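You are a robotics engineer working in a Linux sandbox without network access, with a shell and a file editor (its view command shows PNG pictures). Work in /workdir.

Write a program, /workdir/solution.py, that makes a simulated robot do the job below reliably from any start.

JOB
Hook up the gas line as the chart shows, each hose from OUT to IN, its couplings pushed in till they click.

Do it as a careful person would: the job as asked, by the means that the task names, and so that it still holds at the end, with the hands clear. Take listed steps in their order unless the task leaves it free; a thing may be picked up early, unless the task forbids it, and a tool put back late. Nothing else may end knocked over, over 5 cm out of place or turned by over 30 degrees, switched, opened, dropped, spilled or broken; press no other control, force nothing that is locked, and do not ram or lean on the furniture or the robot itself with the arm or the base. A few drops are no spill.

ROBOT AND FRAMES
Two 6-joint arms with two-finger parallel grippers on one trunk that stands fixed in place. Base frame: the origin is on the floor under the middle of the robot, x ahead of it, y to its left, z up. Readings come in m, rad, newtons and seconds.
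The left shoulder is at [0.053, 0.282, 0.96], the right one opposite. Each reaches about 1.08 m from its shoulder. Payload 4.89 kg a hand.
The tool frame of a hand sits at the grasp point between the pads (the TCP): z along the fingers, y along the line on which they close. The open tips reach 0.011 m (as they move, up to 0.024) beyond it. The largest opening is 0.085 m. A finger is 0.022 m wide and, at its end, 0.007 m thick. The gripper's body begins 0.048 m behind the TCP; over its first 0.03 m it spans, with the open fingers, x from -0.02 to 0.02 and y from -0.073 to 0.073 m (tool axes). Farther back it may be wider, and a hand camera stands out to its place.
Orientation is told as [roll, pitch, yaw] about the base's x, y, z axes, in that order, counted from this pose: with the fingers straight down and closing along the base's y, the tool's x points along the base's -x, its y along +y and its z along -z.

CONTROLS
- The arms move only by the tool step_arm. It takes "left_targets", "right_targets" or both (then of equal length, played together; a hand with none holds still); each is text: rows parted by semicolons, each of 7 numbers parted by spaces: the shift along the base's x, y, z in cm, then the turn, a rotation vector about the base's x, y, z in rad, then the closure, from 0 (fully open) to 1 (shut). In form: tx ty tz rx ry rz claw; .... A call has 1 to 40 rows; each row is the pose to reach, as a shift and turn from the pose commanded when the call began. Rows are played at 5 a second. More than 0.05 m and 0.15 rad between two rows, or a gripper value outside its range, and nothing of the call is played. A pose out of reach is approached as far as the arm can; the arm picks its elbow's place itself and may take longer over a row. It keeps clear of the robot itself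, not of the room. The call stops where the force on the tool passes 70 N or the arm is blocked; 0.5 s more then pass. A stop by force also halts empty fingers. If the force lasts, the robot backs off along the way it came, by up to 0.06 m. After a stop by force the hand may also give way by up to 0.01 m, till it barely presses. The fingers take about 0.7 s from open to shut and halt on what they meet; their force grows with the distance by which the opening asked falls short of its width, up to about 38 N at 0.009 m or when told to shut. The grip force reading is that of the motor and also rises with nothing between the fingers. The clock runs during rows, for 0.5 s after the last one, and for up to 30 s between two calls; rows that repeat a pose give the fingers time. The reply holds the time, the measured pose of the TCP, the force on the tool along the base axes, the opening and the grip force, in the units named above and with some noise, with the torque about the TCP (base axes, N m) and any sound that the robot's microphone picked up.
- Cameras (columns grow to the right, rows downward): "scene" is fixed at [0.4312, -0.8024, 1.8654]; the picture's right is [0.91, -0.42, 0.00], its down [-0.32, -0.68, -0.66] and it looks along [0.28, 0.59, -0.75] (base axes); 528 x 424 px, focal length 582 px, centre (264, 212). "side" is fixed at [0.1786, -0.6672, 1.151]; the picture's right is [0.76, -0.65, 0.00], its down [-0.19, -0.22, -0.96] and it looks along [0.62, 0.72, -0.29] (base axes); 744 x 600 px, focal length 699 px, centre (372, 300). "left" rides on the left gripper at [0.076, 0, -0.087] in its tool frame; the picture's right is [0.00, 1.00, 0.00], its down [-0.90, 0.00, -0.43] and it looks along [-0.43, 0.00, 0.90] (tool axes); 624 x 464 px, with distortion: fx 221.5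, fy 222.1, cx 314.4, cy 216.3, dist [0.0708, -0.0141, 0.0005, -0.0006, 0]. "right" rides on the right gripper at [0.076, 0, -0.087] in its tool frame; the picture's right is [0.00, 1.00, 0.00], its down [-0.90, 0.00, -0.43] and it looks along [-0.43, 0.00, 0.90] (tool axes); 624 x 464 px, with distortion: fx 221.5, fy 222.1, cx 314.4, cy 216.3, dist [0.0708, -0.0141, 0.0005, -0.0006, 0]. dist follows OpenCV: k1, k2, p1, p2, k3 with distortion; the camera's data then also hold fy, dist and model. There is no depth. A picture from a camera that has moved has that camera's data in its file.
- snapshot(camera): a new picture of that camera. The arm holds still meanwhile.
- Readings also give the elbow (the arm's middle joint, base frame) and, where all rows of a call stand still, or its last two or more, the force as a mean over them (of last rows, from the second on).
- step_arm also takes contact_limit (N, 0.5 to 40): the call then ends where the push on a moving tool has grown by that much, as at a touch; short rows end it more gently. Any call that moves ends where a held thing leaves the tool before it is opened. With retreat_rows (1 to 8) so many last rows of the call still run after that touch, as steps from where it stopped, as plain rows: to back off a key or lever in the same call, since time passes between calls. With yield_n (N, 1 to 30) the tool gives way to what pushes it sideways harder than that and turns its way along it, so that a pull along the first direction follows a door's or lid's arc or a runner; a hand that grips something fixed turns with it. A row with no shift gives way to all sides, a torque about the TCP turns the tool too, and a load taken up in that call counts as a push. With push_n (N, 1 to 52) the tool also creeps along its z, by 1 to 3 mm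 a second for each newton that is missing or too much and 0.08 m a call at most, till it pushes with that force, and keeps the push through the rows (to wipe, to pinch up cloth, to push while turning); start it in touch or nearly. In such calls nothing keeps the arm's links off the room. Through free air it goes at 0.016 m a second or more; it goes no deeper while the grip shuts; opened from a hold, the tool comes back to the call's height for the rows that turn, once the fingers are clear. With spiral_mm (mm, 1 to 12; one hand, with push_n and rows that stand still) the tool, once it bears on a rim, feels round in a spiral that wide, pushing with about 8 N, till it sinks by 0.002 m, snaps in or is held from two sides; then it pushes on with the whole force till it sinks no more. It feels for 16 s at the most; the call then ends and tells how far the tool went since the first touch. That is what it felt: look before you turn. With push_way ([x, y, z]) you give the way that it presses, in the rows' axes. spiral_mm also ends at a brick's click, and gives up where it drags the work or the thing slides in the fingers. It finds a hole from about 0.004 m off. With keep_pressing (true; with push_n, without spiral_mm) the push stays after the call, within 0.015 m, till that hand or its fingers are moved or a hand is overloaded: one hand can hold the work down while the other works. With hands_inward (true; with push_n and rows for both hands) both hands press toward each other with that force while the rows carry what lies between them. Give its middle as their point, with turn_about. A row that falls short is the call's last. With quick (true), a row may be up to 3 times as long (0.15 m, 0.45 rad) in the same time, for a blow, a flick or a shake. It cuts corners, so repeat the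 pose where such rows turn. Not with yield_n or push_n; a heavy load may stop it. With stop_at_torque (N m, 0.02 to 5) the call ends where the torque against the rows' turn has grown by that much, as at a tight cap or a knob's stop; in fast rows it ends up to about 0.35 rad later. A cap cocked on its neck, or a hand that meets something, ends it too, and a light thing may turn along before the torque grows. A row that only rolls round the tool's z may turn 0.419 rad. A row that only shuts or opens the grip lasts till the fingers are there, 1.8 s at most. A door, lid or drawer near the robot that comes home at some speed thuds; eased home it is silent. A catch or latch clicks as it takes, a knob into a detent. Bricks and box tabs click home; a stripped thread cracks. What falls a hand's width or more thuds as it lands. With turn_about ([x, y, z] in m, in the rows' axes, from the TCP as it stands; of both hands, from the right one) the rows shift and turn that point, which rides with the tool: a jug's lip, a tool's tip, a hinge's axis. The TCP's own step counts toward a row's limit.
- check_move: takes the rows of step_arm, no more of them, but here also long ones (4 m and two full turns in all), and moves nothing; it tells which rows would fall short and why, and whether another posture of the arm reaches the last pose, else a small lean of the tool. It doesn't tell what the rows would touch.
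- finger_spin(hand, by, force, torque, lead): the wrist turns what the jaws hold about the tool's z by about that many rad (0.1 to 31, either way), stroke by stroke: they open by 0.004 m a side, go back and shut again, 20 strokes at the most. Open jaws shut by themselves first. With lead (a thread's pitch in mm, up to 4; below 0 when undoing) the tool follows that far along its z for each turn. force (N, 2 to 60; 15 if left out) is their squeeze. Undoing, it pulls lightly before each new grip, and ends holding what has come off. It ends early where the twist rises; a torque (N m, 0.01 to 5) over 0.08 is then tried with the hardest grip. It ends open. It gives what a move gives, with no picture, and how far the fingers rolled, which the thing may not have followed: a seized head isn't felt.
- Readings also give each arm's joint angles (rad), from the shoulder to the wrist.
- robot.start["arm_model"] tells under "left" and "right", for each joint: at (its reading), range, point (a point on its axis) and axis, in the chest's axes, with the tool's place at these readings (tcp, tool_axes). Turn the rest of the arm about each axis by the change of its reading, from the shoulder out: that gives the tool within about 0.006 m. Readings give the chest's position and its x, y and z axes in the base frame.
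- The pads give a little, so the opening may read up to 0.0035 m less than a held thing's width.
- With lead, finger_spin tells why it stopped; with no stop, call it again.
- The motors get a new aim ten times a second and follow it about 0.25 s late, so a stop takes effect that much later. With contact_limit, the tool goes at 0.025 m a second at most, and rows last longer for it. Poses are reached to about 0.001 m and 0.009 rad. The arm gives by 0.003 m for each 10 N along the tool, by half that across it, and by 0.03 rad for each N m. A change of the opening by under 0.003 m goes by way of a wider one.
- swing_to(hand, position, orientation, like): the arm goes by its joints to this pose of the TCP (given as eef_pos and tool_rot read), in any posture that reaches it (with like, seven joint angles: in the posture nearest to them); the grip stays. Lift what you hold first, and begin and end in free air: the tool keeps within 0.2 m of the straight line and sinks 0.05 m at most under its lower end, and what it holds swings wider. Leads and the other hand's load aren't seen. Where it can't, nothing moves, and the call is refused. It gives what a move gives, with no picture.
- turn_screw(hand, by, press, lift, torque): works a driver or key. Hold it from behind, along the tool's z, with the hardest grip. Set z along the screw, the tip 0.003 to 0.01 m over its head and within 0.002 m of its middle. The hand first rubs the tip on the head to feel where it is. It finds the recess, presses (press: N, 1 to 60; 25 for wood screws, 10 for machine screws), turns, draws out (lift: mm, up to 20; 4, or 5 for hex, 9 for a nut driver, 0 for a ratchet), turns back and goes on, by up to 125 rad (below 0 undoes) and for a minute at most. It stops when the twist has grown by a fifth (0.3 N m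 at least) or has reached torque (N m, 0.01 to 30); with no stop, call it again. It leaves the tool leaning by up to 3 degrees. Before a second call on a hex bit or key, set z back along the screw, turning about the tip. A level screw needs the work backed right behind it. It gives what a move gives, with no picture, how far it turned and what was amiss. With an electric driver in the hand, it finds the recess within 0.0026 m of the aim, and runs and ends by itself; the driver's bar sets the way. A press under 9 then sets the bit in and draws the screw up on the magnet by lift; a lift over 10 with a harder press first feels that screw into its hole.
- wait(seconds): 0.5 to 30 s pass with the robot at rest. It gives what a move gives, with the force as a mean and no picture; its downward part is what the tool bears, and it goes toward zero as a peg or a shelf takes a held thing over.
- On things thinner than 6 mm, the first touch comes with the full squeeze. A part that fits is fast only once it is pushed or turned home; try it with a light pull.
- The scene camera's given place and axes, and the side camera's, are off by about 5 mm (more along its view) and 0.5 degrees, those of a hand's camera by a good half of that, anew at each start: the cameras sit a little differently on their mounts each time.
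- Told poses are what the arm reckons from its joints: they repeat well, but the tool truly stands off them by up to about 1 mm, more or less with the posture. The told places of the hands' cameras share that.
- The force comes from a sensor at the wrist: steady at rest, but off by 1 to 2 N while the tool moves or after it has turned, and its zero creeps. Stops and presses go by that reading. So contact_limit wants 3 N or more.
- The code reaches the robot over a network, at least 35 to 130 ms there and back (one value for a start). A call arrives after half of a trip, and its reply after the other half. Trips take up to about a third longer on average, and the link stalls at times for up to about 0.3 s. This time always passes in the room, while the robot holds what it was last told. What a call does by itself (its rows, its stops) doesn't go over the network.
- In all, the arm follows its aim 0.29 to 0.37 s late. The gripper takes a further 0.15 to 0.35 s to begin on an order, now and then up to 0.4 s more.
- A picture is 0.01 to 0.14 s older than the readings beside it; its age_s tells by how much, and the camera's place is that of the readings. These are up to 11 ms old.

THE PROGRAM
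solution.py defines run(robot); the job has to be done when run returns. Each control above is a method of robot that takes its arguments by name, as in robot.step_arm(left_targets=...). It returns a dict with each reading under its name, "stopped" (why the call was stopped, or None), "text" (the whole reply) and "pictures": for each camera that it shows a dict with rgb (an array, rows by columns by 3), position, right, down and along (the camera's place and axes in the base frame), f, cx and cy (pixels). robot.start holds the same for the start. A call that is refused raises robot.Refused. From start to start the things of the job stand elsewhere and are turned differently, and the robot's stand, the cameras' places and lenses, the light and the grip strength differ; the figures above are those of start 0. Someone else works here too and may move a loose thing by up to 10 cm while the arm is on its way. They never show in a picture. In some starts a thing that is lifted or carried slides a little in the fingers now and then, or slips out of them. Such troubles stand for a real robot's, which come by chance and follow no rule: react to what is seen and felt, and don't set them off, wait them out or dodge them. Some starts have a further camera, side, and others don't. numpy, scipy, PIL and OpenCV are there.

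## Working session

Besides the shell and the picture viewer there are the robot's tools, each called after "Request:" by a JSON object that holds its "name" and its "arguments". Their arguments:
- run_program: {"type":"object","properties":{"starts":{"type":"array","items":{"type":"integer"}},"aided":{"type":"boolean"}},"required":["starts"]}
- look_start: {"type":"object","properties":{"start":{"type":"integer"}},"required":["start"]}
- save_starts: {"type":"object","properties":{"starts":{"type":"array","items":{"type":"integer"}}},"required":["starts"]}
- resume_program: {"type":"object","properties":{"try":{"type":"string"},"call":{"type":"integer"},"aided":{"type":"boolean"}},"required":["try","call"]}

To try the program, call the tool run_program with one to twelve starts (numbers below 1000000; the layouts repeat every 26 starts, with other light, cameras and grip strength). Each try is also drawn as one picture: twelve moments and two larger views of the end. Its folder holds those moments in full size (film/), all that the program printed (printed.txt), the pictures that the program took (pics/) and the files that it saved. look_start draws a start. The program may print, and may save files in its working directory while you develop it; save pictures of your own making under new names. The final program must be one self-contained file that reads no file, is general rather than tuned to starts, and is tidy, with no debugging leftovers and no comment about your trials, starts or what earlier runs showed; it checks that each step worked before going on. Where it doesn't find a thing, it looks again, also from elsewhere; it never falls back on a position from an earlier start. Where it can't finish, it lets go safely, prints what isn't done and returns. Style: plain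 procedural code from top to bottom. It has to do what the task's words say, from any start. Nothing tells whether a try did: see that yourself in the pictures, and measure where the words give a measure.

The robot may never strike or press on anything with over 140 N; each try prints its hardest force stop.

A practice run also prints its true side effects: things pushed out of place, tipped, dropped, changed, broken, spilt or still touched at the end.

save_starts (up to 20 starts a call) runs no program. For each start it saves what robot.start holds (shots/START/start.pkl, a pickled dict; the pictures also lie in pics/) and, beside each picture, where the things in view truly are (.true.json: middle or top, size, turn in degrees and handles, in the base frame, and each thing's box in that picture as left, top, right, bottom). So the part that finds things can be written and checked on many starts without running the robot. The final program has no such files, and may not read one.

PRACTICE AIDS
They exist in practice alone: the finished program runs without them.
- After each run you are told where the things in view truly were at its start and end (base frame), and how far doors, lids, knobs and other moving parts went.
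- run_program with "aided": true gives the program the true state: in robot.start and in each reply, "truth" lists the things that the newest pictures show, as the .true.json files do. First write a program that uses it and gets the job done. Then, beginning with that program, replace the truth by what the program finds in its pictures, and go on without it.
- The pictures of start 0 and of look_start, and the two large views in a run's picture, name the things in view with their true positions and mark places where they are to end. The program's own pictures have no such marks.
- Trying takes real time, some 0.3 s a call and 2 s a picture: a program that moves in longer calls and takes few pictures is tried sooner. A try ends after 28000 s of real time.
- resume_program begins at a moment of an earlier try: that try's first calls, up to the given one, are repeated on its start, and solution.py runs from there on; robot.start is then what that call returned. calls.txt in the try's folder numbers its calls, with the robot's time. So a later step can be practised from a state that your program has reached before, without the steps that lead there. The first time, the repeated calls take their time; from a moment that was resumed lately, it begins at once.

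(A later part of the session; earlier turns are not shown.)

View /workdir/v/a.png

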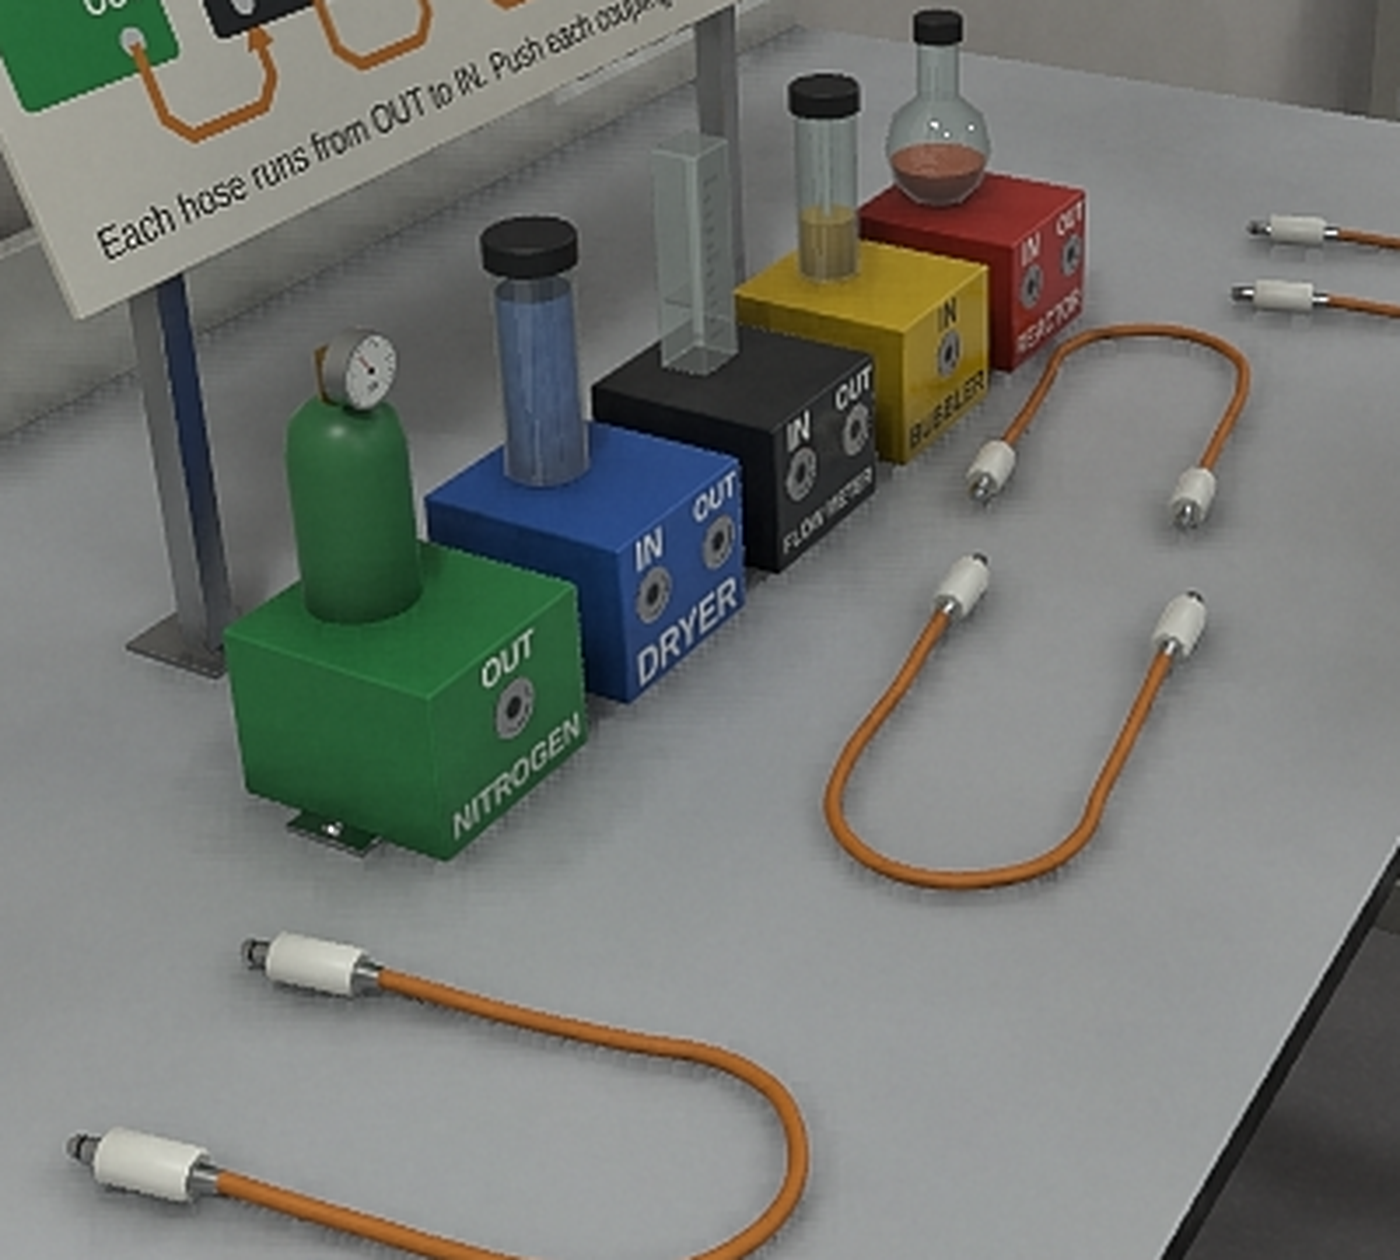

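View /workdir/v/b.png

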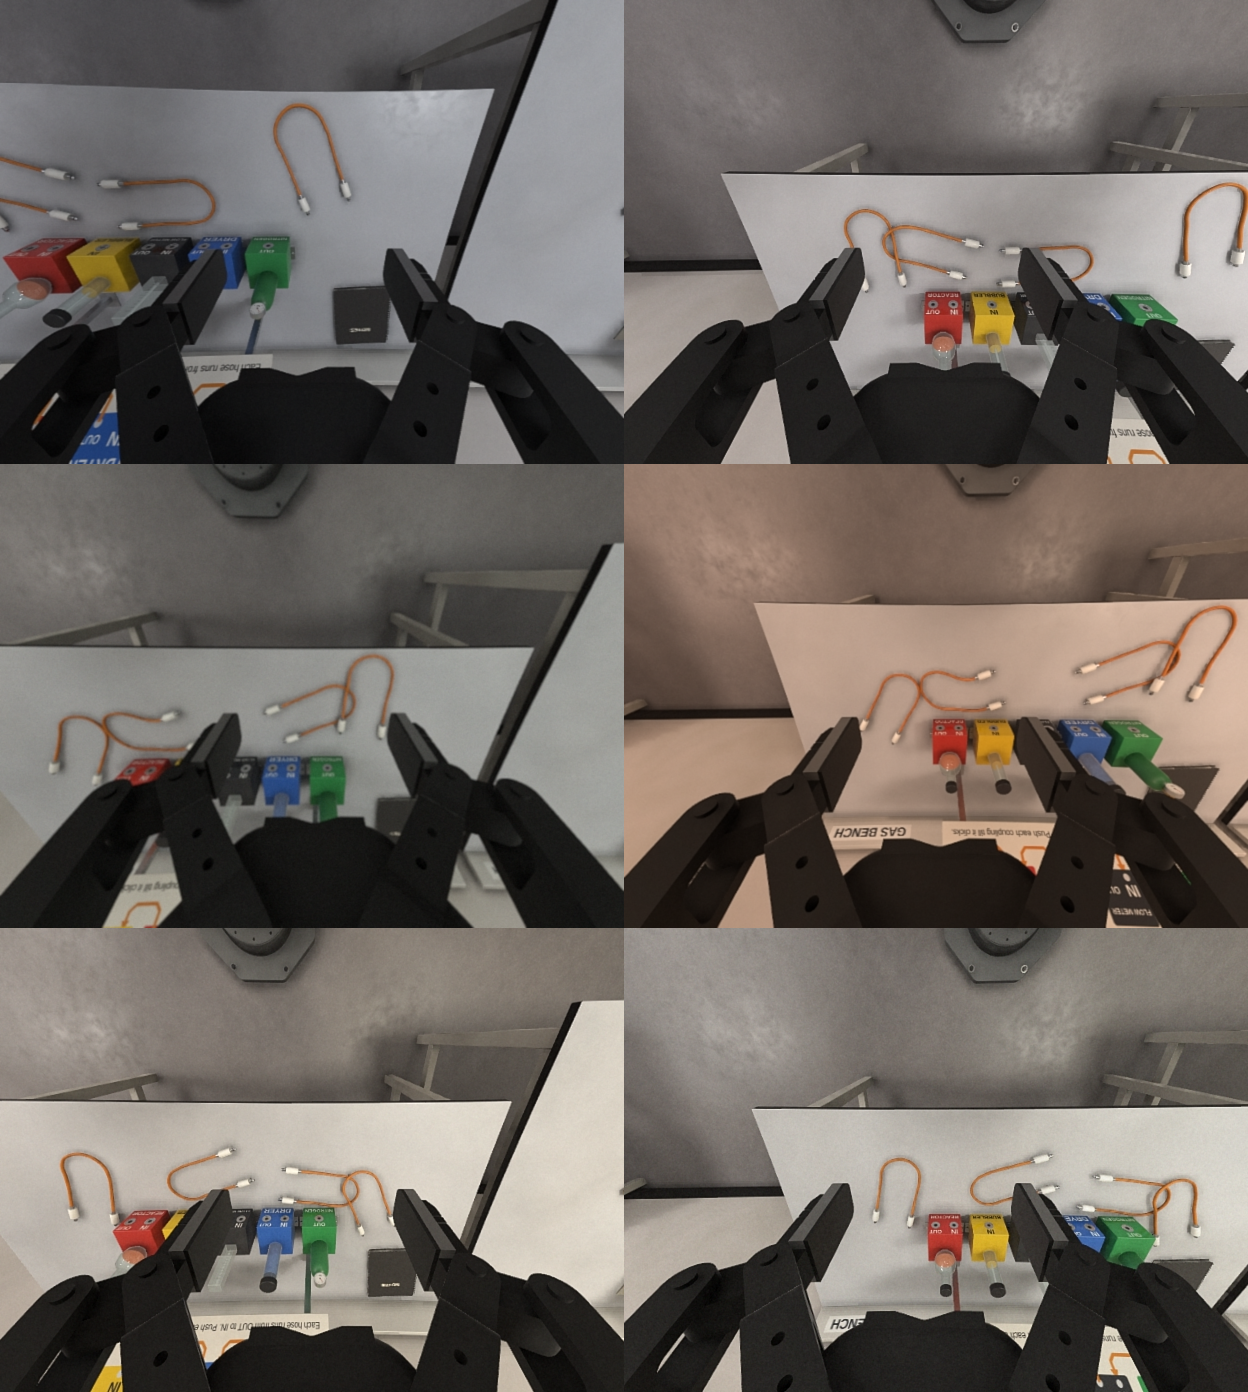

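```bash
cd /workdir; mkdir -p dev; cat > dev/base.py <<'EOF'
import numpy as np, cv2, pickle
from scipy.spatial.transform import Rotation as Rot

R0 = np.diag([-1.0, 1.0, -1.0])
def tool_R(yaw, lean):
    return Rot.from_euler('z', yaw).as_matrix() @ Rot.from_euler('y', -lean).as_matrix() @ R0
def pose(r, h):
    return np.array(r[h + '_eef_pos']), Rot.from_euler('xyz', r[h + '_tool_rot']).as_matrix() @ R0
class S: pass
def go(robot, h, p, R, claw, step=0.04, hold=1, **kw):
    p0, Ra = S.cmd[h]
    d = np.array(p) - p0
    rv = Rot.from_matrix(R @ Ra.T).as_rotvec()
    n = int(max(1, np.ceil(np.linalg.norm(d) / step), np.ceil(np.linalg.norm(rv) / 0.13)))
    rows = [list(d * 100 * k / n) + list(rv * k / n) + [claw] for k in list(range(1, n + 1)) + [n] * hold]
    r = robot.step_arm(**{h + '_targets': ';'.join(' '.join('%.5f' % v for v in row) for row in rows)}, **kw)
    S.cmd[h] = (np.array(p), R)
    if r['stopped']:
        S.cmd[h] = pose(r, h)
    return r
def init(robot):
    S.cmd = {h: pose(robot.start, h) for h in ('left', 'right')}
    S.log = []
def snap(robot, cam, tag=''):
    r = robot.snapshot(camera=cam)
    S.log.append((tag, cam, r))
    return r
def dump():
    pickle.dump(S.log, open('log.pkl', 'wb'))
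EOF
cat > dev/cam.py <<'EOF'
import numpy as np, cv2
def KD(c):
    return np.array([[c['f'],0,c['cx']],[0,c.get('fy',c['f']),c['cy']],[0,0,1.]]), np.array(c.get('dist',np.zeros(5)),float)
def Rc(c): return np.array([c['right'],c['down'],c['along']],float)
def ray(c,uv):
    K,D=KD(c); n=cv2.undistortPoints(np.array(uv,float).reshape(-1,1,2),K,D).reshape(-1,2)
    d=np.c_[n,np.ones(len(n))]@Rc(c); return d/np.linalg.norm(d,axis=1,keepdims=True)
def proj(c,P):
    K,D=KD(c); X=(np.array(P,float).reshape(-1,3)-c['position'])@Rc(c).T
    return cv2.projectPoints(X,np.zeros(3),np.zeros(3),K,D)[0].reshape(-1,2)
def onz(c,uv,z):
    d=ray(c,uv); return c['position']+d*((z-c['position'][2])/d[:,2:3])
def tri(obs):
    A=np.zeros((3,3));b=np.zeros(3)
    for c,uv in obs:
        d=ray(c,uv)[0];M=np.eye(3)-np.outer(d,d);A+=M;b+=M@c['position']
    return np.linalg.solve(A,b)
EOF
python3 -c "
import sys;sys.path.insert(0,'dev')
from cam import *
import pickle
d=pickle.load(open('shots/0/start.pkl','rb'))['pictures']
print(tri([(d['side'],(513,396)),(d['right'],(313,284))]),tri([(d['side'],(545,408)),(d['right'],(296,284))]),tri([(d['side'],(313,317)),(d['left'],(324,303))]))
print(onz(d['left'],[(300,158),(575,160)],0.725), onz(d['right'],[(108,160)],0.725))
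"
cat > dev/e1.py <<'EOF'
def run(robot):
    init(robot)
    r = go(robot, 'right', (0.62, -0.3, 1.05), tool_R(0, 0), 0)
    print(r['text'], r.keys(), r['pictures'].keys())
    for tag, p, yaw, lean in [('a', (0.75, 0.15, 0.95), 0, 0.0), ('b', (0.80, 0.15, 0.85), 0, 0.3), ('c', (0.84, 0.17, 0.81), 0, 0.4), ('c2', (0.84, 0.10, 0.81), -0.4, 0.4),('d', (0.75, 0.1, 1.0), 0, 0.9), ('e', (0.80, 0.44, 0.85), 0, 0.2), ('f', (0.83, 0.40, 0.77), 0, 0.2)]:
        r = go(robot, 'left', p, tool_R(yaw, lean), 0)
        r = snap(robot, 'left', tag)
        print(tag, r['left_eef_pos'], r['left_tool_rot'], r['left_joint angles'], r['time'])
    print(r['text'], r.keys())
    snap(robot, 'side')
    for c in (0.3, 0.5, 0.6, 0.7):
        r = go(robot, 'left', p, tool_R(yaw, lean), c, hold=4)
        print(c, r['left_width'], r['time'])
    snap(robot, 'left'); snap(robot, 'side')
    dump()
EOF
cat dev/base.py dev/e1.py > solution.py
```

```text
[ 0.8673236  -0.15814251  0.76974941] [ 0.87176492 -0.20369905  0.76691469] [0.86244265 0.28207191 0.76613835]
[[0.55611619 0.2339803  0.725     ]
 [0.56491824 0.70830747 0.725     ]] [[ 0.56706068 -0.59896438  0.725     ]]
```

```bash
cd /workdir; sed -i "s/(0.84, 0.17, 0.81)/(0.83, 0.17, 0.81)/; s/(0.84, 0.10, 0.81)/(0.81, 0.10, 0.82)/; s/(0.80, 0.44, 0.85)/(0.80, 0.42, 0.88)/; s/(0.83, 0.40, 0.77)/(0.83, 0.41, 0.77)/" dev/e1.py; cat dev/base.py dev/e1.py > solution.py
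```

```text
(no output)
```

Request:
{"name": "run_program", "arguments": {"starts": [0], "aided": true}}

```text
start 0: the program crashed; ended at 4 s after 3 calls; force stops 0; side effects: none; picture: runs/003_start0/film.png
truly, at the start (base frame, m): amber hose middle [0.723, 0.448, 0.729]; hose coupling middle [0.839, 0.495, 0.733], turned -91.0 degrees; hose coupling middle [0.838, 0.399, 0.733], turned -91.0 degrees; amber hose middle [0.683, 0.286, 0.729]; hose coupling middle [0.779, 0.205, 0.733], turned -153.0 degrees; hose coupling middle [0.694, 0.161, 0.733], turned -153.0 degrees; amber hose middle [0.724, -0.323, 0.729]; hose coupling middle [0.844, -0.286, 0.733], turned -95.0 degrees; hose coupling middle [0.835, -0.381, 0.733], turned -95.0 degrees; amber hose middle [0.768, -0.136, 0.729]; hose coupling middle [0.661, -0.072, 0.733], turned 36.0 degrees; hose coupling middle [0.738, -0.015, 0.733], turned 36.0 degrees
truly, at the end (base frame, m): amber hose middle [0.723, 0.448, 0.729]; hose coupling middle [0.839, 0.495, 0.733], turned -91.0 degrees; hose coupling middle [0.838, 0.399, 0.733], turned -91.0 degrees; amber hose middle [0.683, 0.286, 0.729]; hose coupling middle [0.779, 0.205, 0.733], turned -153.0 degrees; hose coupling middle [0.694, 0.161, 0.733], turned -153.0 degrees; amber hose middle [0.724, -0.323, 0.729]; hose coupling middle [0.844, -0.286, 0.733], turned -95.0 degrees; hose coupling middle [0.835, -0.381, 0.733], turned -95.0 degrees; amber hose middle [0.768, -0.136, 0.729]; hose coupling middle [0.661, -0.072, 0.733], turned 36.0 degrees; hose coupling middle [0.738, -0.015, 0.733], turned 36.0 degrees
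time: 2.0
left_eef_pos: [0.5547, 0.2607, 1.0469]
left_tool_rot: [0.0, 0.0, 0.0]
left_wrist_force: [0.0, 0.4, -0.2]
left_wrist_torque: [-0.06, 0.0, -0.02]
left_width: 0.0852
left_grasp_force: 0.1
left_joint angles: [0.051, 0.052, 0.0, 1.766, 1.817, 1.571, 0.052]
left_elbow: [0.082, 0.412, 1.384]
right_eef_pos: [0.62, -0.3, 1.0499]
right_tool_rot: [0.0, 0.002, 0.0]
right_wrist_force: [-0.5, 0.6, 0.4]
right_wrist_torque: [-0.08, -0.09, 0.0]
right_width: 0.0852
right_grasp_force: 0.1
right_joint angles: [-0.026, 0.176, 0.0, 1.616, 1.791, 1.571, -0.026]
right_elbow: [0.1348, -0.4151, 1.3781]
right joints allow a turn about the tool's z of: [2.967, -2.967]
chest position: [0.0, -0.0, 0.96]
chest axes: [[1.0, 0.0, 0.0], [0.0, 1.0, -0.0001], [0.0, 0.0001, 1.0]] dict_keys(['stopped', 'text', 'time', 'left_eef_pos', 'left_tool_rot', 'left_wrist_force', 'left_wrist_torque', 'left_width', 'left_grasp_force', 'left_joint angles', 'left_elbow', 'right_eef_pos', 'right_tool_rot', 'right_wrist_force', 'right_wrist_torque', 'right_width', 'right_grasp_force', 'right_joint angles', 'right_elbow', "right joints allow a turn about the tool's z of", 'chest position', 'chest axes', 'truth', 'pictures']) dict_keys([])
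Traceback (most recent call last):
  File "solution.py", line 37, in run
    print(tag, r['left_eef_pos'], r['left_tool_rot'], r['left_joint angles'], r['time'])
               ~^^^^^^^^^^^^^^^^
KeyError: 'left_eef_pos'
```

```bash
cd /workdir; sed -i "s/r = snap(robot, 'left', tag)/q = snap(robot, 'left', tag)/; s/print(r\['text'\], r.keys())/print(q['text'], q.keys())/; s/print(r\['text'\], r.keys(), r\['pictures'\].keys())/pass/" dev/e1.py; cat dev/base.py dev/e1.py > solution.py
```

```text
(no output)
```

Request:
{"name": "run_program", "arguments": {"starts": [0], "aided": true}}

```text
start 0: the program ran to its end; ended at 25 s after 22 calls; force stops 0; side effects: none; picture: runs/004_start0/film.png
truly, at the start (base frame, m): amber hose middle [0.723, 0.448, 0.729]; hose coupling middle [0.839, 0.495, 0.733], turned -91.0 degrees; hose coupling middle [0.838, 0.399, 0.733], turned -91.0 degrees; amber hose middle [0.683, 0.286, 0.729]; hose coupling middle [0.779, 0.205, 0.733], turned -153.0 degrees; hose coupling middle [0.694, 0.161, 0.733], turned -153.0 degrees; amber hose middle [0.724, -0.323, 0.729]; hose coupling middle [0.844, -0.286, 0.733], turned -95.0 degrees; hose coupling middle [0.835, -0.381, 0.733], turned -95.0 degrees; amber hose middle [0.768, -0.136, 0.729]; hose coupling middle [0.661, -0.072, 0.733], turned 36.0 degrees; hose coupling middle [0.738, -0.015, 0.733], turned 36.0 degrees
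truly, at the end (base frame, m): amber hose middle [0.723, 0.448, 0.729]; hose coupling middle [0.839, 0.495, 0.733], turned -91.0 degrees; hose coupling middle [0.838, 0.399, 0.733], turned -91.0 degrees; amber hose middle [0.683, 0.286, 0.729]; hose coupling middle [0.779, 0.205, 0.733], turned -153.0 degrees; hose coupling middle [0.694, 0.161, 0.733], turned -153.0 degrees; amber hose middle [0.724, -0.323, 0.729]; hose coupling middle [0.844, -0.286, 0.733], turned -95.0 degrees; hose coupling middle [0.835, -0.381, 0.733], turned -95.0 degrees; amber hose middle [0.768, -0.136, 0.729]; hose coupling middle [0.661, -0.072, 0.733], turned 36.0 degrees; hose coupling middle [0.738, -0.015, 0.733], turned 36.0 degrees; notebook middle [1.13, 0.52, 0.731], turned -86.0 degrees
a [0.7495, 0.1499, 0.9498] [0.0, 0.0, 0.0] [0.192, 0.635, 0.0, 1.22, 1.855, 1.571, 0.192] 4.5
b [0.7999, 0.1502, 0.8502] [-0.004, -0.3, 0.002] [0.195, 0.745, 0.0, 1.424, 2.464, 1.627, 0.188] 6.1
c [0.8299, 0.17, 0.8099] [-0.002, -0.401, 0.0] [0.168, 0.833, 0.0, 1.435, 2.665, 1.635, 0.154] 7.6
c2 [0.8096, 0.1002, 0.8198] [0.002, -0.4, -0.4] [0.216, 0.819, 0.0, 1.429, 2.644, 1.501, -0.168] 9.4
d [0.7497, 0.1002, 1.0004] [0.002, -0.899, 0.002] [0.342, 0.529, 0.0, 1.742, 3.14, 1.838, 0.22] 11.5
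e [0.7995, 0.4199, 0.8795] [-0.005, -0.201, 0.0] [-0.197, 0.623, 0.0, 1.508, 2.327, 1.527, -0.194] 14.4
f [0.8299, 0.4099, 0.7694] [-0.003, -0.201, 0.0] [-0.175, 0.838, 0.0, 1.45, 2.485, 1.532, -0.171] 16.0
taken dict_keys(['stopped', 'text', 'taken', 'truth', 'pictures'])
0.3 0.0591 18.6
0.5 0.0423 20.8
0.6 0.0345 22.9
0.7 0.0252 25.1
```

```bash
cd /workdir; ls runs/004_start0 runs/004_start0/pics; cat runs/004_start0/calls.txt | cut -c1-150 | head -8; cat > dev/mont.py <<'EOF'
import sys
from PIL import Image, ImageDraw
# mont.py out cols scale files...
out,cols,sc=sys.argv[1],int(sys.argv[2]),float(sys.argv[3]); fs=sys.argv[4:]
ims=[Image.open(f).convert('RGB') for f in fs]
w,h=int(ims[0].size[0]*sc),int(ims[0].size[1]*sc)
W=Image.new('RGB',(w*cols,h*((len(ims)+cols-1)//cols)))
for k,im in enumerate(ims):
    im=im.resize((w,h),Image.LANCZOS); ImageDraw.Draw(im).text((3,3),fs[k].split('/')[-1],fill=(255,255,0)); W.paste(im,((k%cols)*w,(k//cols)*h))
W.save(out)
EOF
python3 dev/mont.py v/a.png 3 1 $(ls runs/004_start0/pics/*left.png | tail -8) $(ls runs/004_start0/pics/*side.png | tail -1)
```

```text
runs/004_start0:
calls.txt
film
film.png
log.pkl
pics
printed.txt
solution.py

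runs/004_start0/pics:
000_left.json
000_left.png
000_right.json
000_right.png
000_scene.json
000_scene.png
000_side.json
000_side.png
003_left.json
003_left.png
006_left.json
006_left.png
008_left.json
008_left.png
010_left.json
010_left.png
013_left.json
013_left.png
015_left.json
015_left.png
017_left.json
017_left.png
018_side.json
018_side.png
025_left.json
025_left.png
026_side.json
026_side.png
1 2.0 s step_arm
2 4.5 s step_arm
3 4.6 s snapshot
4 6.1 s step_arm
5 6.2 s snapshot
6 7.6 s step_arm
7 7.7 s snapshot
8 9.4 s step_arm
```

View /workdir/v/a.png

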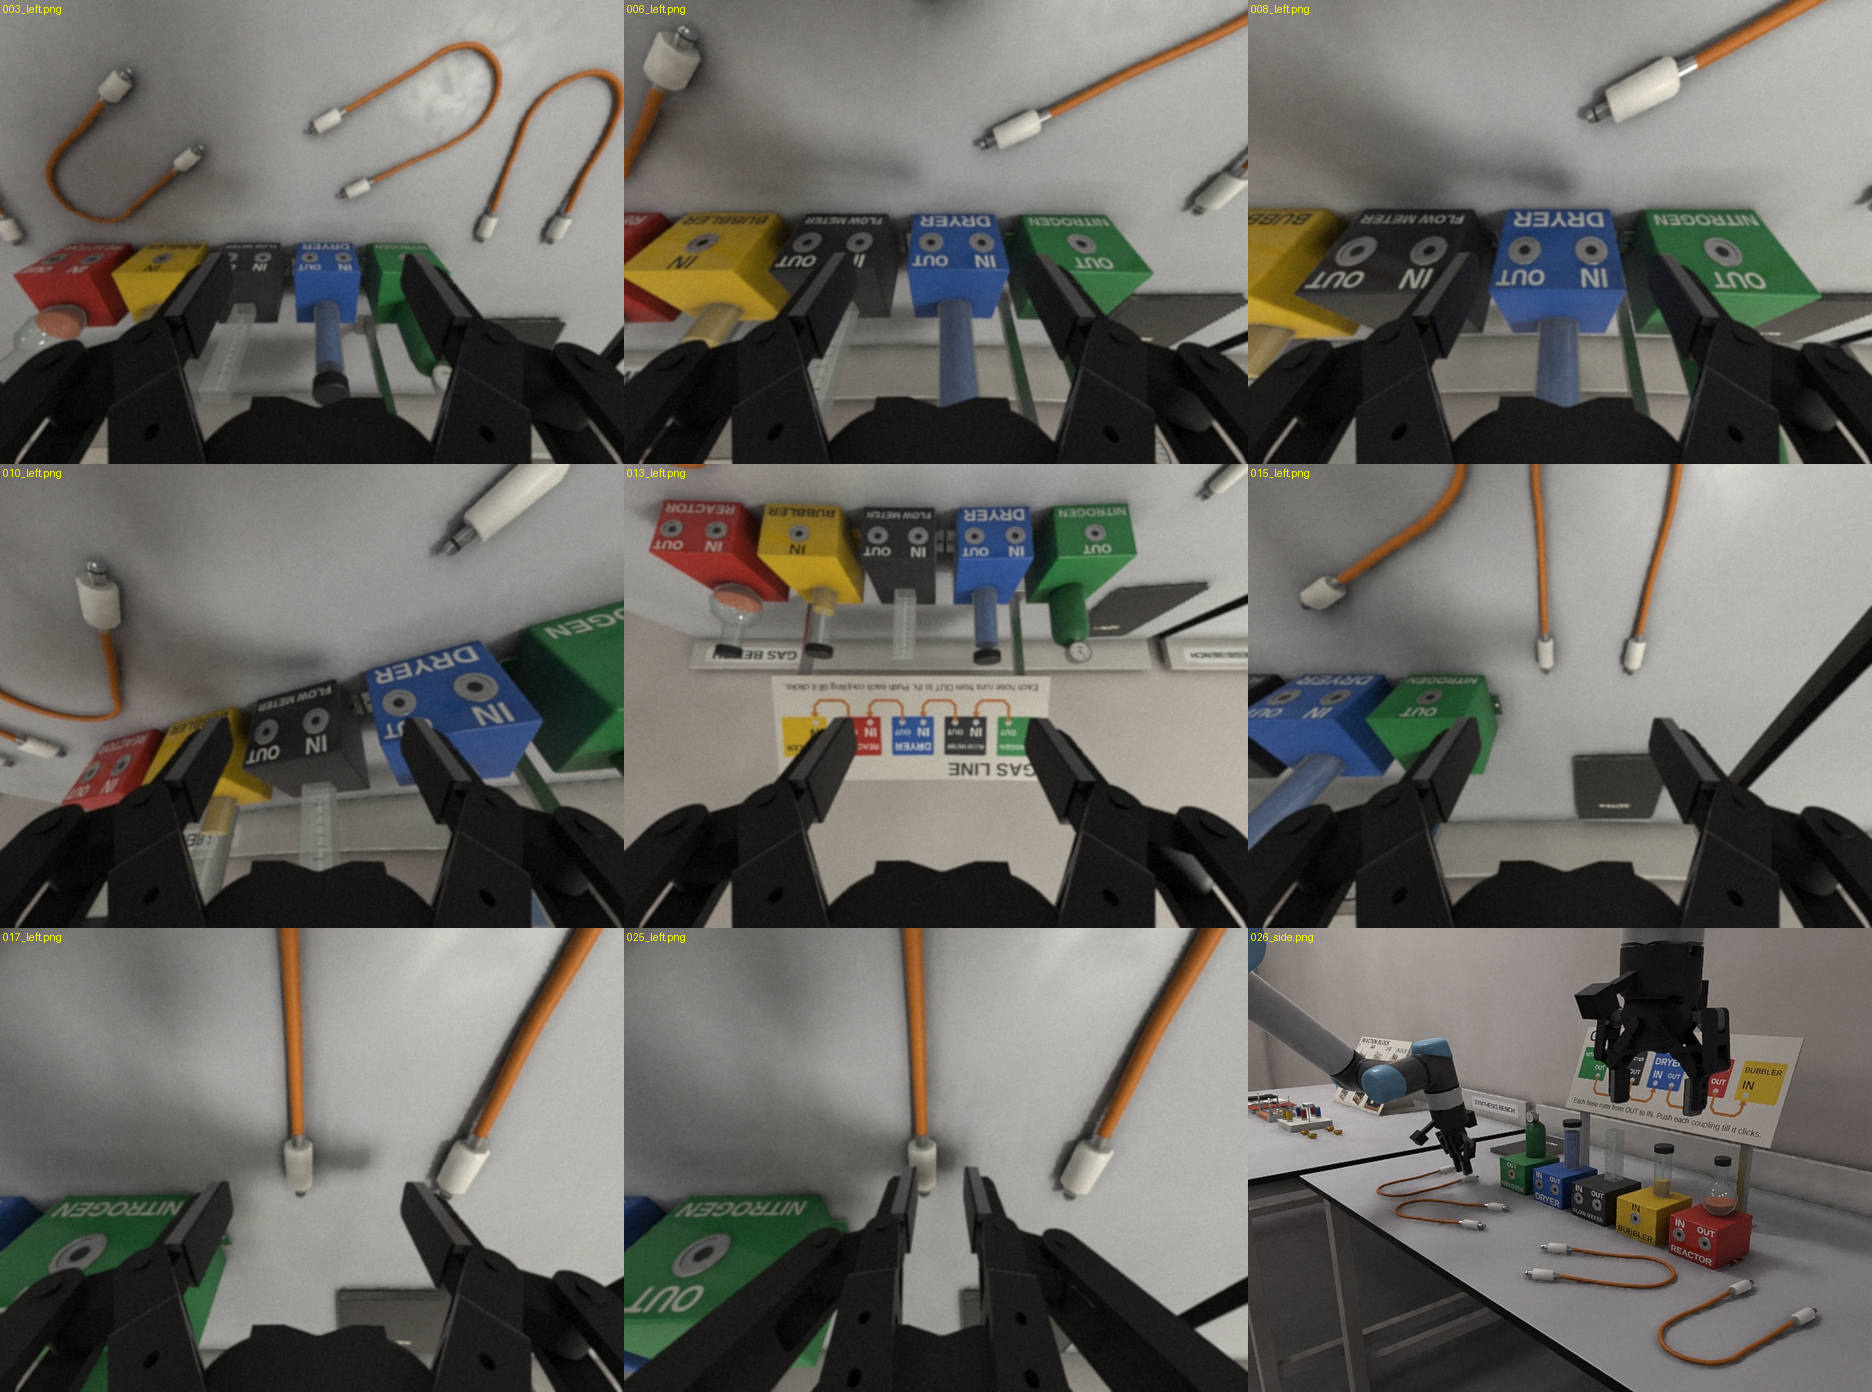

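```bash
cd /workdir; cat >> dev/cam.py <<'EOF'
def warp(c,o,eu,ev,nu,nv):
    u,v=np.meshgrid(np.arange(nu),np.arange(nv))
    P=np.array(o)+u[...,None]*np.array(eu)+v[...,None]*np.array(ev)
    X=(P-c['position'])@Rc(c).T; K,D=KD(c)
    x=X[...,0]/X[...,2];y=X[...,1]/X[...,2];r2=x*x+y*y
    k=1+D[0]*r2+D[1]*r2*r2
    xd=x*k+2*D[2]*x*y+D[3]*(r2+2*x*x); yd=y*k+D[2]*(r2+2*y*y)+2*D[3]*x*y
    bad=(X[...,2]<=0)|(r2>3.6)
    mx=np.where(bad,-9,xd*K[0,0]+K[0,2]).astype('f4');my=np.where(bad,-9,yd*K[1,1]+K[1,2]).astype('f4')
    return cv2.remap(c['rgb'],mx,my,cv2.INTER_CUBIC)
EOF
python3 -c "
import sys;sys.path.insert(0,'dev')
from cam import *
import pickle
from PIL import Image
L=pickle.load(open('runs/004_start0/log.pkl','rb'))
C={t:r['pictures'][c] for t,c,r in L if t}
print(tri([(C['b'],(358,242)),(C['c'],(343,250)),(C['c2'],(475,223)),(C['d'],(391,72))]))
print(tri([(C['b'],(307,242)),(C['c'],(276,250)),(C['c2'],(398,238)),(C['d'],(350,72))]))
print(tri([(C['b'],(457,243)),(C['c'],(474,251)),(C['d'],(471,69)),(C['f'],(81,324))]))
print(tri([(C['b'],(79,242)),(C['d'],(175,69))]))
ims=[warp(C[t],(0.866,0.35,0.83),(0,-.0004,0),(0,0,-.0004),1500,300) for t in ['b','c','c2','d']]
ims.append(np.hstack([warp(C[t],(0.779+.05,0.205+.05,0.733),(0,-.0002,0),(-.0002,0,0),500,500) for t in ['b','c','c2']]))
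Image.fromarray(np.vstack(ims)).save('v/a.png')
"
```

```text
[0.84770747 0.18766856 0.78151947]
[0.85287532 0.14321494 0.77716432]
[0.86034269 0.28178197 0.77126158]
[ 0.85669251 -0.05900959  0.77266587]
```

View /workdir/v/a.png

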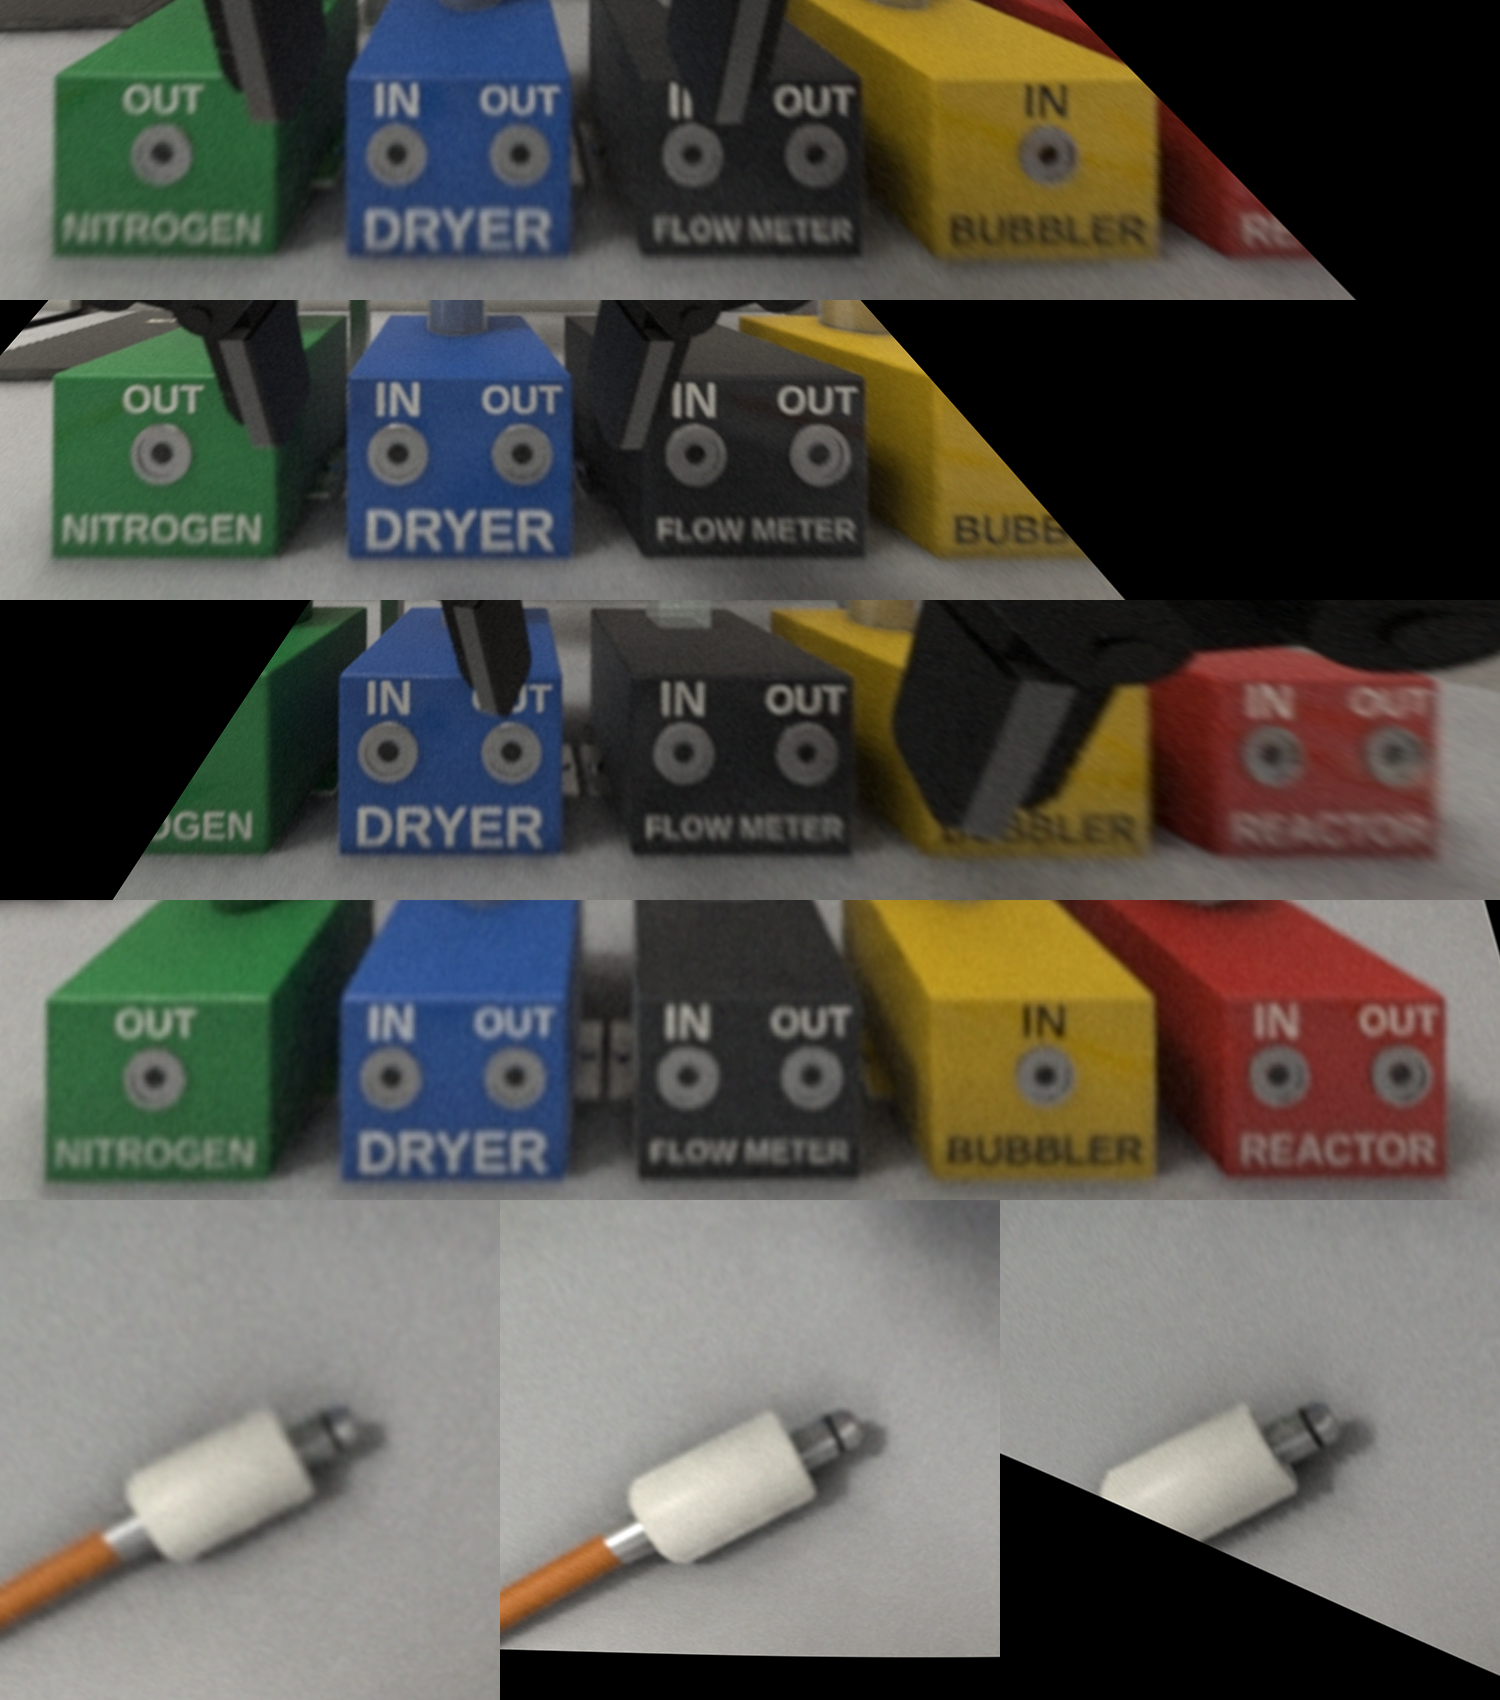

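```bash
cd /workdir; cat > dev/ba0.py <<'EOF'
import sys;sys.path.insert(0,'dev')
from cam import *
import pickle
from scipy.optimize import least_squares
from scipy.spatial.transform import Rotation as Rot
L=pickle.load(open('runs/004_start0/log.pkl','rb'))
C={t:r['pictures'][c] for t,c,r in L if t}
px={'b':{0:(162,154),1:(396,154),2:(520,154),3:(692,155),4:(815,155),5:(1048,155)},'c':{0:(162,154),1:(398,154),2:(522,154),3:(695,154),4:(819,154)},
'c2':{1:(388,151),2:(511,151),3:(684,152),4:(806,153),6:(1272,154),7:(1395,154)},'d':{0:(154,177),1:(390,176),2:(514,176),3:(688,176),4:(811,176),5:(1045,175),6:(1278,175),7:(1401,174)}}
obs=[]
for t in px:
    for k,(u,v) in px[t].items():
        obs.append((t,k,proj(C[t],(0.866,0.35-u*.0004,0.83-v*.0004))[0]))
obs.append(('f',0,np.array((81,324.))))
for k,uv in {1:(344,258),2:(310,258)}.items(): obs.append(('a',k,np.array(uv,float)))
def cor(c,m):
    c=dict(c);R=Rc(c);c['position']=c['position']+m[:3]@R
    c['right'],c['down'],c['along']=Rot.from_rotvec(m[3:]).as_matrix()@R
    return c
def res(x):
    P=x[6:].reshape(-1,3)
    return np.r_[np.concatenate([proj(cor(C[t],x[:6]),P[k])[0]-uv for t,k,uv in obs])/0.4,x[:3]/.003,x[3:6]/.005]
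x0=np.r_[np.zeros(6),np.array([(0.866,0.35-px['d'][k][0]*.0004,0.765) for k in range(8)]).ravel()]
s=least_squares(res,x0);np.set_printoptions(precision=4,suppress=True)
print(s.x[:6],s.x[6:].reshape(-1,3),s.fun.std(),np.sqrt(np.diag(np.linalg.inv(s.jac.T@s.jac)))[:12])
EOF
python3 dev/ba0.py
```

```text
[-0.0005  0.0011  0.0098  0.0034  0.0064  0.0013] [[ 0.8697  0.2795  0.7658]
 [ 0.8705  0.1889  0.7656]
 [ 0.8701  0.1406  0.7661]
 [ 0.8698  0.0731  0.7661]
 [ 0.8691  0.0255  0.7667]
 [ 0.8691 -0.0658  0.7667]
 [ 0.8682 -0.156   0.7672]
 [ 0.8681 -0.2039  0.7676]] 0.612723330330882 [0.0007 0.0006 0.0004 0.0021 0.0016 0.0011 0.0006 0.0008 0.0008 0.0015
 0.0008 0.0008]
```

```bash
cd /workdir; cat > dev/e2.py <<'EOF'
np.set_printoptions(precision=4, suppress=True)
def show(tag, r, h='left'):
    extra = [l for l in r['text'].split('\n') if not l.startswith(('left_', 'right_', 'chest', 'time', 'left joints', 'right joints'))]
    print(tag, r['time'], r[h + '_eef_pos'], 'F', r[h + '_wrist_force'], 'w', r[h + '_width'], r[h + '_grasp_force'], r['stopped'], extra)
def coups(r):
    return [t for t in r['truth'] if t['name'] == 'hose coupling']
def plug(robot, c, yaw, port, L=0.3):
    d = np.array([np.cos(yaw), np.sin(yaw), 0])
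    g = 0.0235 + (0.011 * np.sin(L) - 0.007) / np.cos(L)
    R = tool_R(yaw, L)
    G = np.array(c) - 0.006 * d
    p = G - g * R[:, 2]
    go(robot, 'left', p + [0, 0, 0.1], R, 0.6)
    go(robot, 'left', p + [0, 0, 0.01], R, 0.6)
    show('down', go(robot, 'left', p - [0, 0, 0.005], R, 0.6, contact_limit=5))
    show('up', go(robot, 'left', p, R, 0.6))
    show('shut', go(robot, 'left', p, R, 1))
    snap(robot, 'left', 'held')
    show('lift', go(robot, 'left', p + [0, 0, 0.07], R, 1))
    snap(robot, 'side')
    R = tool_R(0, L)
    q = np.array(port) - [0.032, 0, 0] - g * R[:, 2]
    go(robot, 'left', q + [-0.05, 0, 0.035], R, 1, step=0.02)
    show('pre', go(robot, 'left', q - [0.01, 0, 0], R, 1, step=0.02))
    snap(robot, 'left', 'pre'); snap(robot, 'side')
    for k in range(0, 20):
        r = go(robot, 'left', q + [0.0015 * k - 0.002, 0, 0], R, 1, hold=2)
        show('in%d' % k, r)
        if abs(r['left_wrist_force'][0]) > 35: break
    snap(robot, 'left', 'in')
    p = S.cmd['left'][0]
    for k in range(1, 7):
        r = go(robot, 'left', p - [0.0015 * k, 0, 0], R, 1, hold=2)
        show('out%d' % k, r)
        if r['left_wrist_force'][0] > 8: break
    p = S.cmd['left'][0]
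    go(robot, 'left', p, R, 0.65)
    go(robot, 'left', p + [-0.03, 0, 0.15], R, 0.65)
    snap(robot, 'left', 'after')
    r = snap(robot, 'side')
    for t in r['truth']: print(t)
    return r
def run(robot):
    init(robot)
    r = go(robot, 'right', (0.5, -0.3, 1.15), tool_R(0, 0), 0)
    r = plug(robot, (0.838, 0.399, 0.733), -0.017, (0.8697, 0.2795, 0.766))
    snap(robot, 'scene')
    dump()
EOF
cat dev/base.py dev/e2.py > solution.py
```

```text
(no output)
```

Request:
{"name": "run_program", "arguments": {"starts": [0], "aided": true}}

```text
start 0: the program ran to its end; ended at 55 s after 44 calls; force stops 0; side effects: none; picture: runs/005_start0/film.png
truly, at the start (base frame, m): amber hose middle [0.723, 0.448, 0.729]; hose coupling middle [0.839, 0.495, 0.733], turned -91.0 degrees; hose coupling middle [0.838, 0.399, 0.733], turned -91.0 degrees; amber hose middle [0.683, 0.286, 0.729]; hose coupling middle [0.779, 0.205, 0.733], turned -153.0 degrees; hose coupling middle [0.694, 0.161, 0.733], turned -153.0 degrees; amber hose middle [0.724, -0.323, 0.729]; hose coupling middle [0.844, -0.286, 0.733], turned -95.0 degrees; hose coupling middle [0.835, -0.381, 0.733], turned -95.0 degrees; amber hose middle [0.768, -0.136, 0.729]; hose coupling middle [0.661, -0.072, 0.733], turned 36.0 degrees; hose coupling middle [0.738, -0.015, 0.733], turned 36.0 degrees
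truly, at the end (base frame, m): amber hose middle [0.743, 0.368, 0.739]; hose coupling middle [0.839, 0.493, 0.733], turned -61.0 degrees; hose coupling middle [0.857, 0.28, 0.767], turned -90.0 degrees; amber hose middle [0.683, 0.286, 0.729]; hose coupling middle [0.779, 0.205, 0.733], turned -153.0 degrees; hose coupling middle [0.694, 0.161, 0.733], turned -153.0 degrees; amber hose middle [0.724, -0.323, 0.729]; hose coupling middle [0.844, -0.286, 0.733], turned -95.0 degrees; hose coupling middle [0.835, -0.381, 0.733], turned -95.0 degrees; amber hose middle [0.768, -0.136, 0.729]; hose coupling middle [0.661, -0.072, 0.733], turned 36.0 degrees; hose coupling middle [0.738, -0.015, 0.733], turned 36.0 degrees; notebook middle [1.13, 0.52, 0.731], turned -86.0 degrees
56 37.9 None []
out1 43.8 [0.8459, 0.2802, 0.7857] F [-33.3, 3.6, 7.1] w 0.0156 38.1 None []
out2 45.2 [0.8458, 0.2802, 0.7856] F [-28.8, 4.3, 6.6] w 0.0156 37.7 None []
out3 46.5 [0.8457, 0.2802, 0.7855] F [-24.2, 5.1, 5.9] w 0.0156 38.3 None []
out4 47.9 [0.8456, 0.2803, 0.7854] F [-17.5, 3.0, 5.1] w 0.0156 38.2 None []
out5 49.3 [0.8456, 0.2802, 0.7853] F [-13.2, 3.8, 4.7] w 0.0156 37.9 None []
out6 50.6 [0.8455, 0.2802, 0.7852] F [-9.5, 4.1, 3.9] w 0.0156 37.7 None []
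{'name': 'amber hose', 'centre': [0.743, 0.368, 0.739], 'corners': [[0.817, 0.481, 0.733], [0.699, 0.411, 0.729], [0.703, 0.316, 0.741], [0.832, 0.28, 0.766]], 'top_z': 0.766}
{'name': 'hose coupling', 'centre': [0.839, 0.493, 0.733], 'size': [0.016, 0.016, 0.052], 'yaw': -61.0, 'tilt': 90, 'foot_top_z': [0.725, 0.741]}
{'name': 'hose coupling', 'centre': [0.857, 0.28, 0.767], 'size': [0.016, 0.016, 0.052], 'yaw': -90.0, 'tilt': 91, 'foot_top_z': [0.758, 0.775]}
{'name': 'amber hose', 'centre': [0.683, 0.286, 0.729], 'corners': [[0.687, 0.352, 0.728], [0.625, 0.322, 0.728], [0.682, 0.183, 0.733], [0.767, 0.227, 0.733]], 'top_z': 0.733}
{'name': 'hose coupling', 'centre': [0.779, 0.205, 0.733], 'size': [0.016, 0.016, 0.052], 'yaw': -153.0, 'tilt': 90, 'foot_top_z': [0.725, 0.741]}
{'name': 'hose coupling', 'centre': [0.694, 0.161, 0.733], 'size': [0.016, 0.016, 0.052], 'yaw': -153.0, 'tilt': 90, 'foot_top_z': [0.725, 0.741]}
{'name': 'amber hose', 'centre': [0.724, -0.323, 0.729], 'corners': [[0.67, -0.285, 0.728], [0.663, -0.353, 0.728], [0.81, -0.379, 0.733], [0.819, -0.284, 0.733]], 'top_z': 0.733}
{'name': 'hose coupling', 'centre': [0.844, -0.286, 0.733], 'size': [0.016, 0.016, 0.052], 'yaw': -95.0, 'tilt': 90, 'foot_top_z': [0.725, 0.741]}
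{'name': 'hose coupling', 'centre': [0.835, -0.381, 0.733], 'size': [0.016, 0.016, 0.052], 'yaw': -95.0, 'tilt': 90, 'foot_top_z': [0.725, 0.741]}
{'name': 'amber hose', 'centre': [0.768, -0.136, 0.729], 'corners': [[0.753, -0.035, 0.733], [0.676, -0.092, 0.733], [0.775, -0.202, 0.728], [0.831, -0.163, 0.728]], 'top_z': 0.733}
{'name': 'hose coupling', 'centre': [0.661, -0.072, 0.733], 'size': [0.016, 0.016, 0.052], 'yaw': 36.0, 'tilt': 90, 'foot_top_z': [0.725, 0.741]}
{'name': 'hose coupling', 'centre': [0.738, -0.015, 0.733], 'size': [0.016, 0.016, 0.052], 'yaw': 36.0, 'tilt': 90, 'foot_top_z': [0.725, 0.741]}
{'name': 'notebook', 'centre': [1.13, 0.52, 0.731], 'size': [0.155, 0.21, 0.013], 'yaw': -86.0, 'tilt': 0, 'foot_top_z': [0.725, 0.738]}
```

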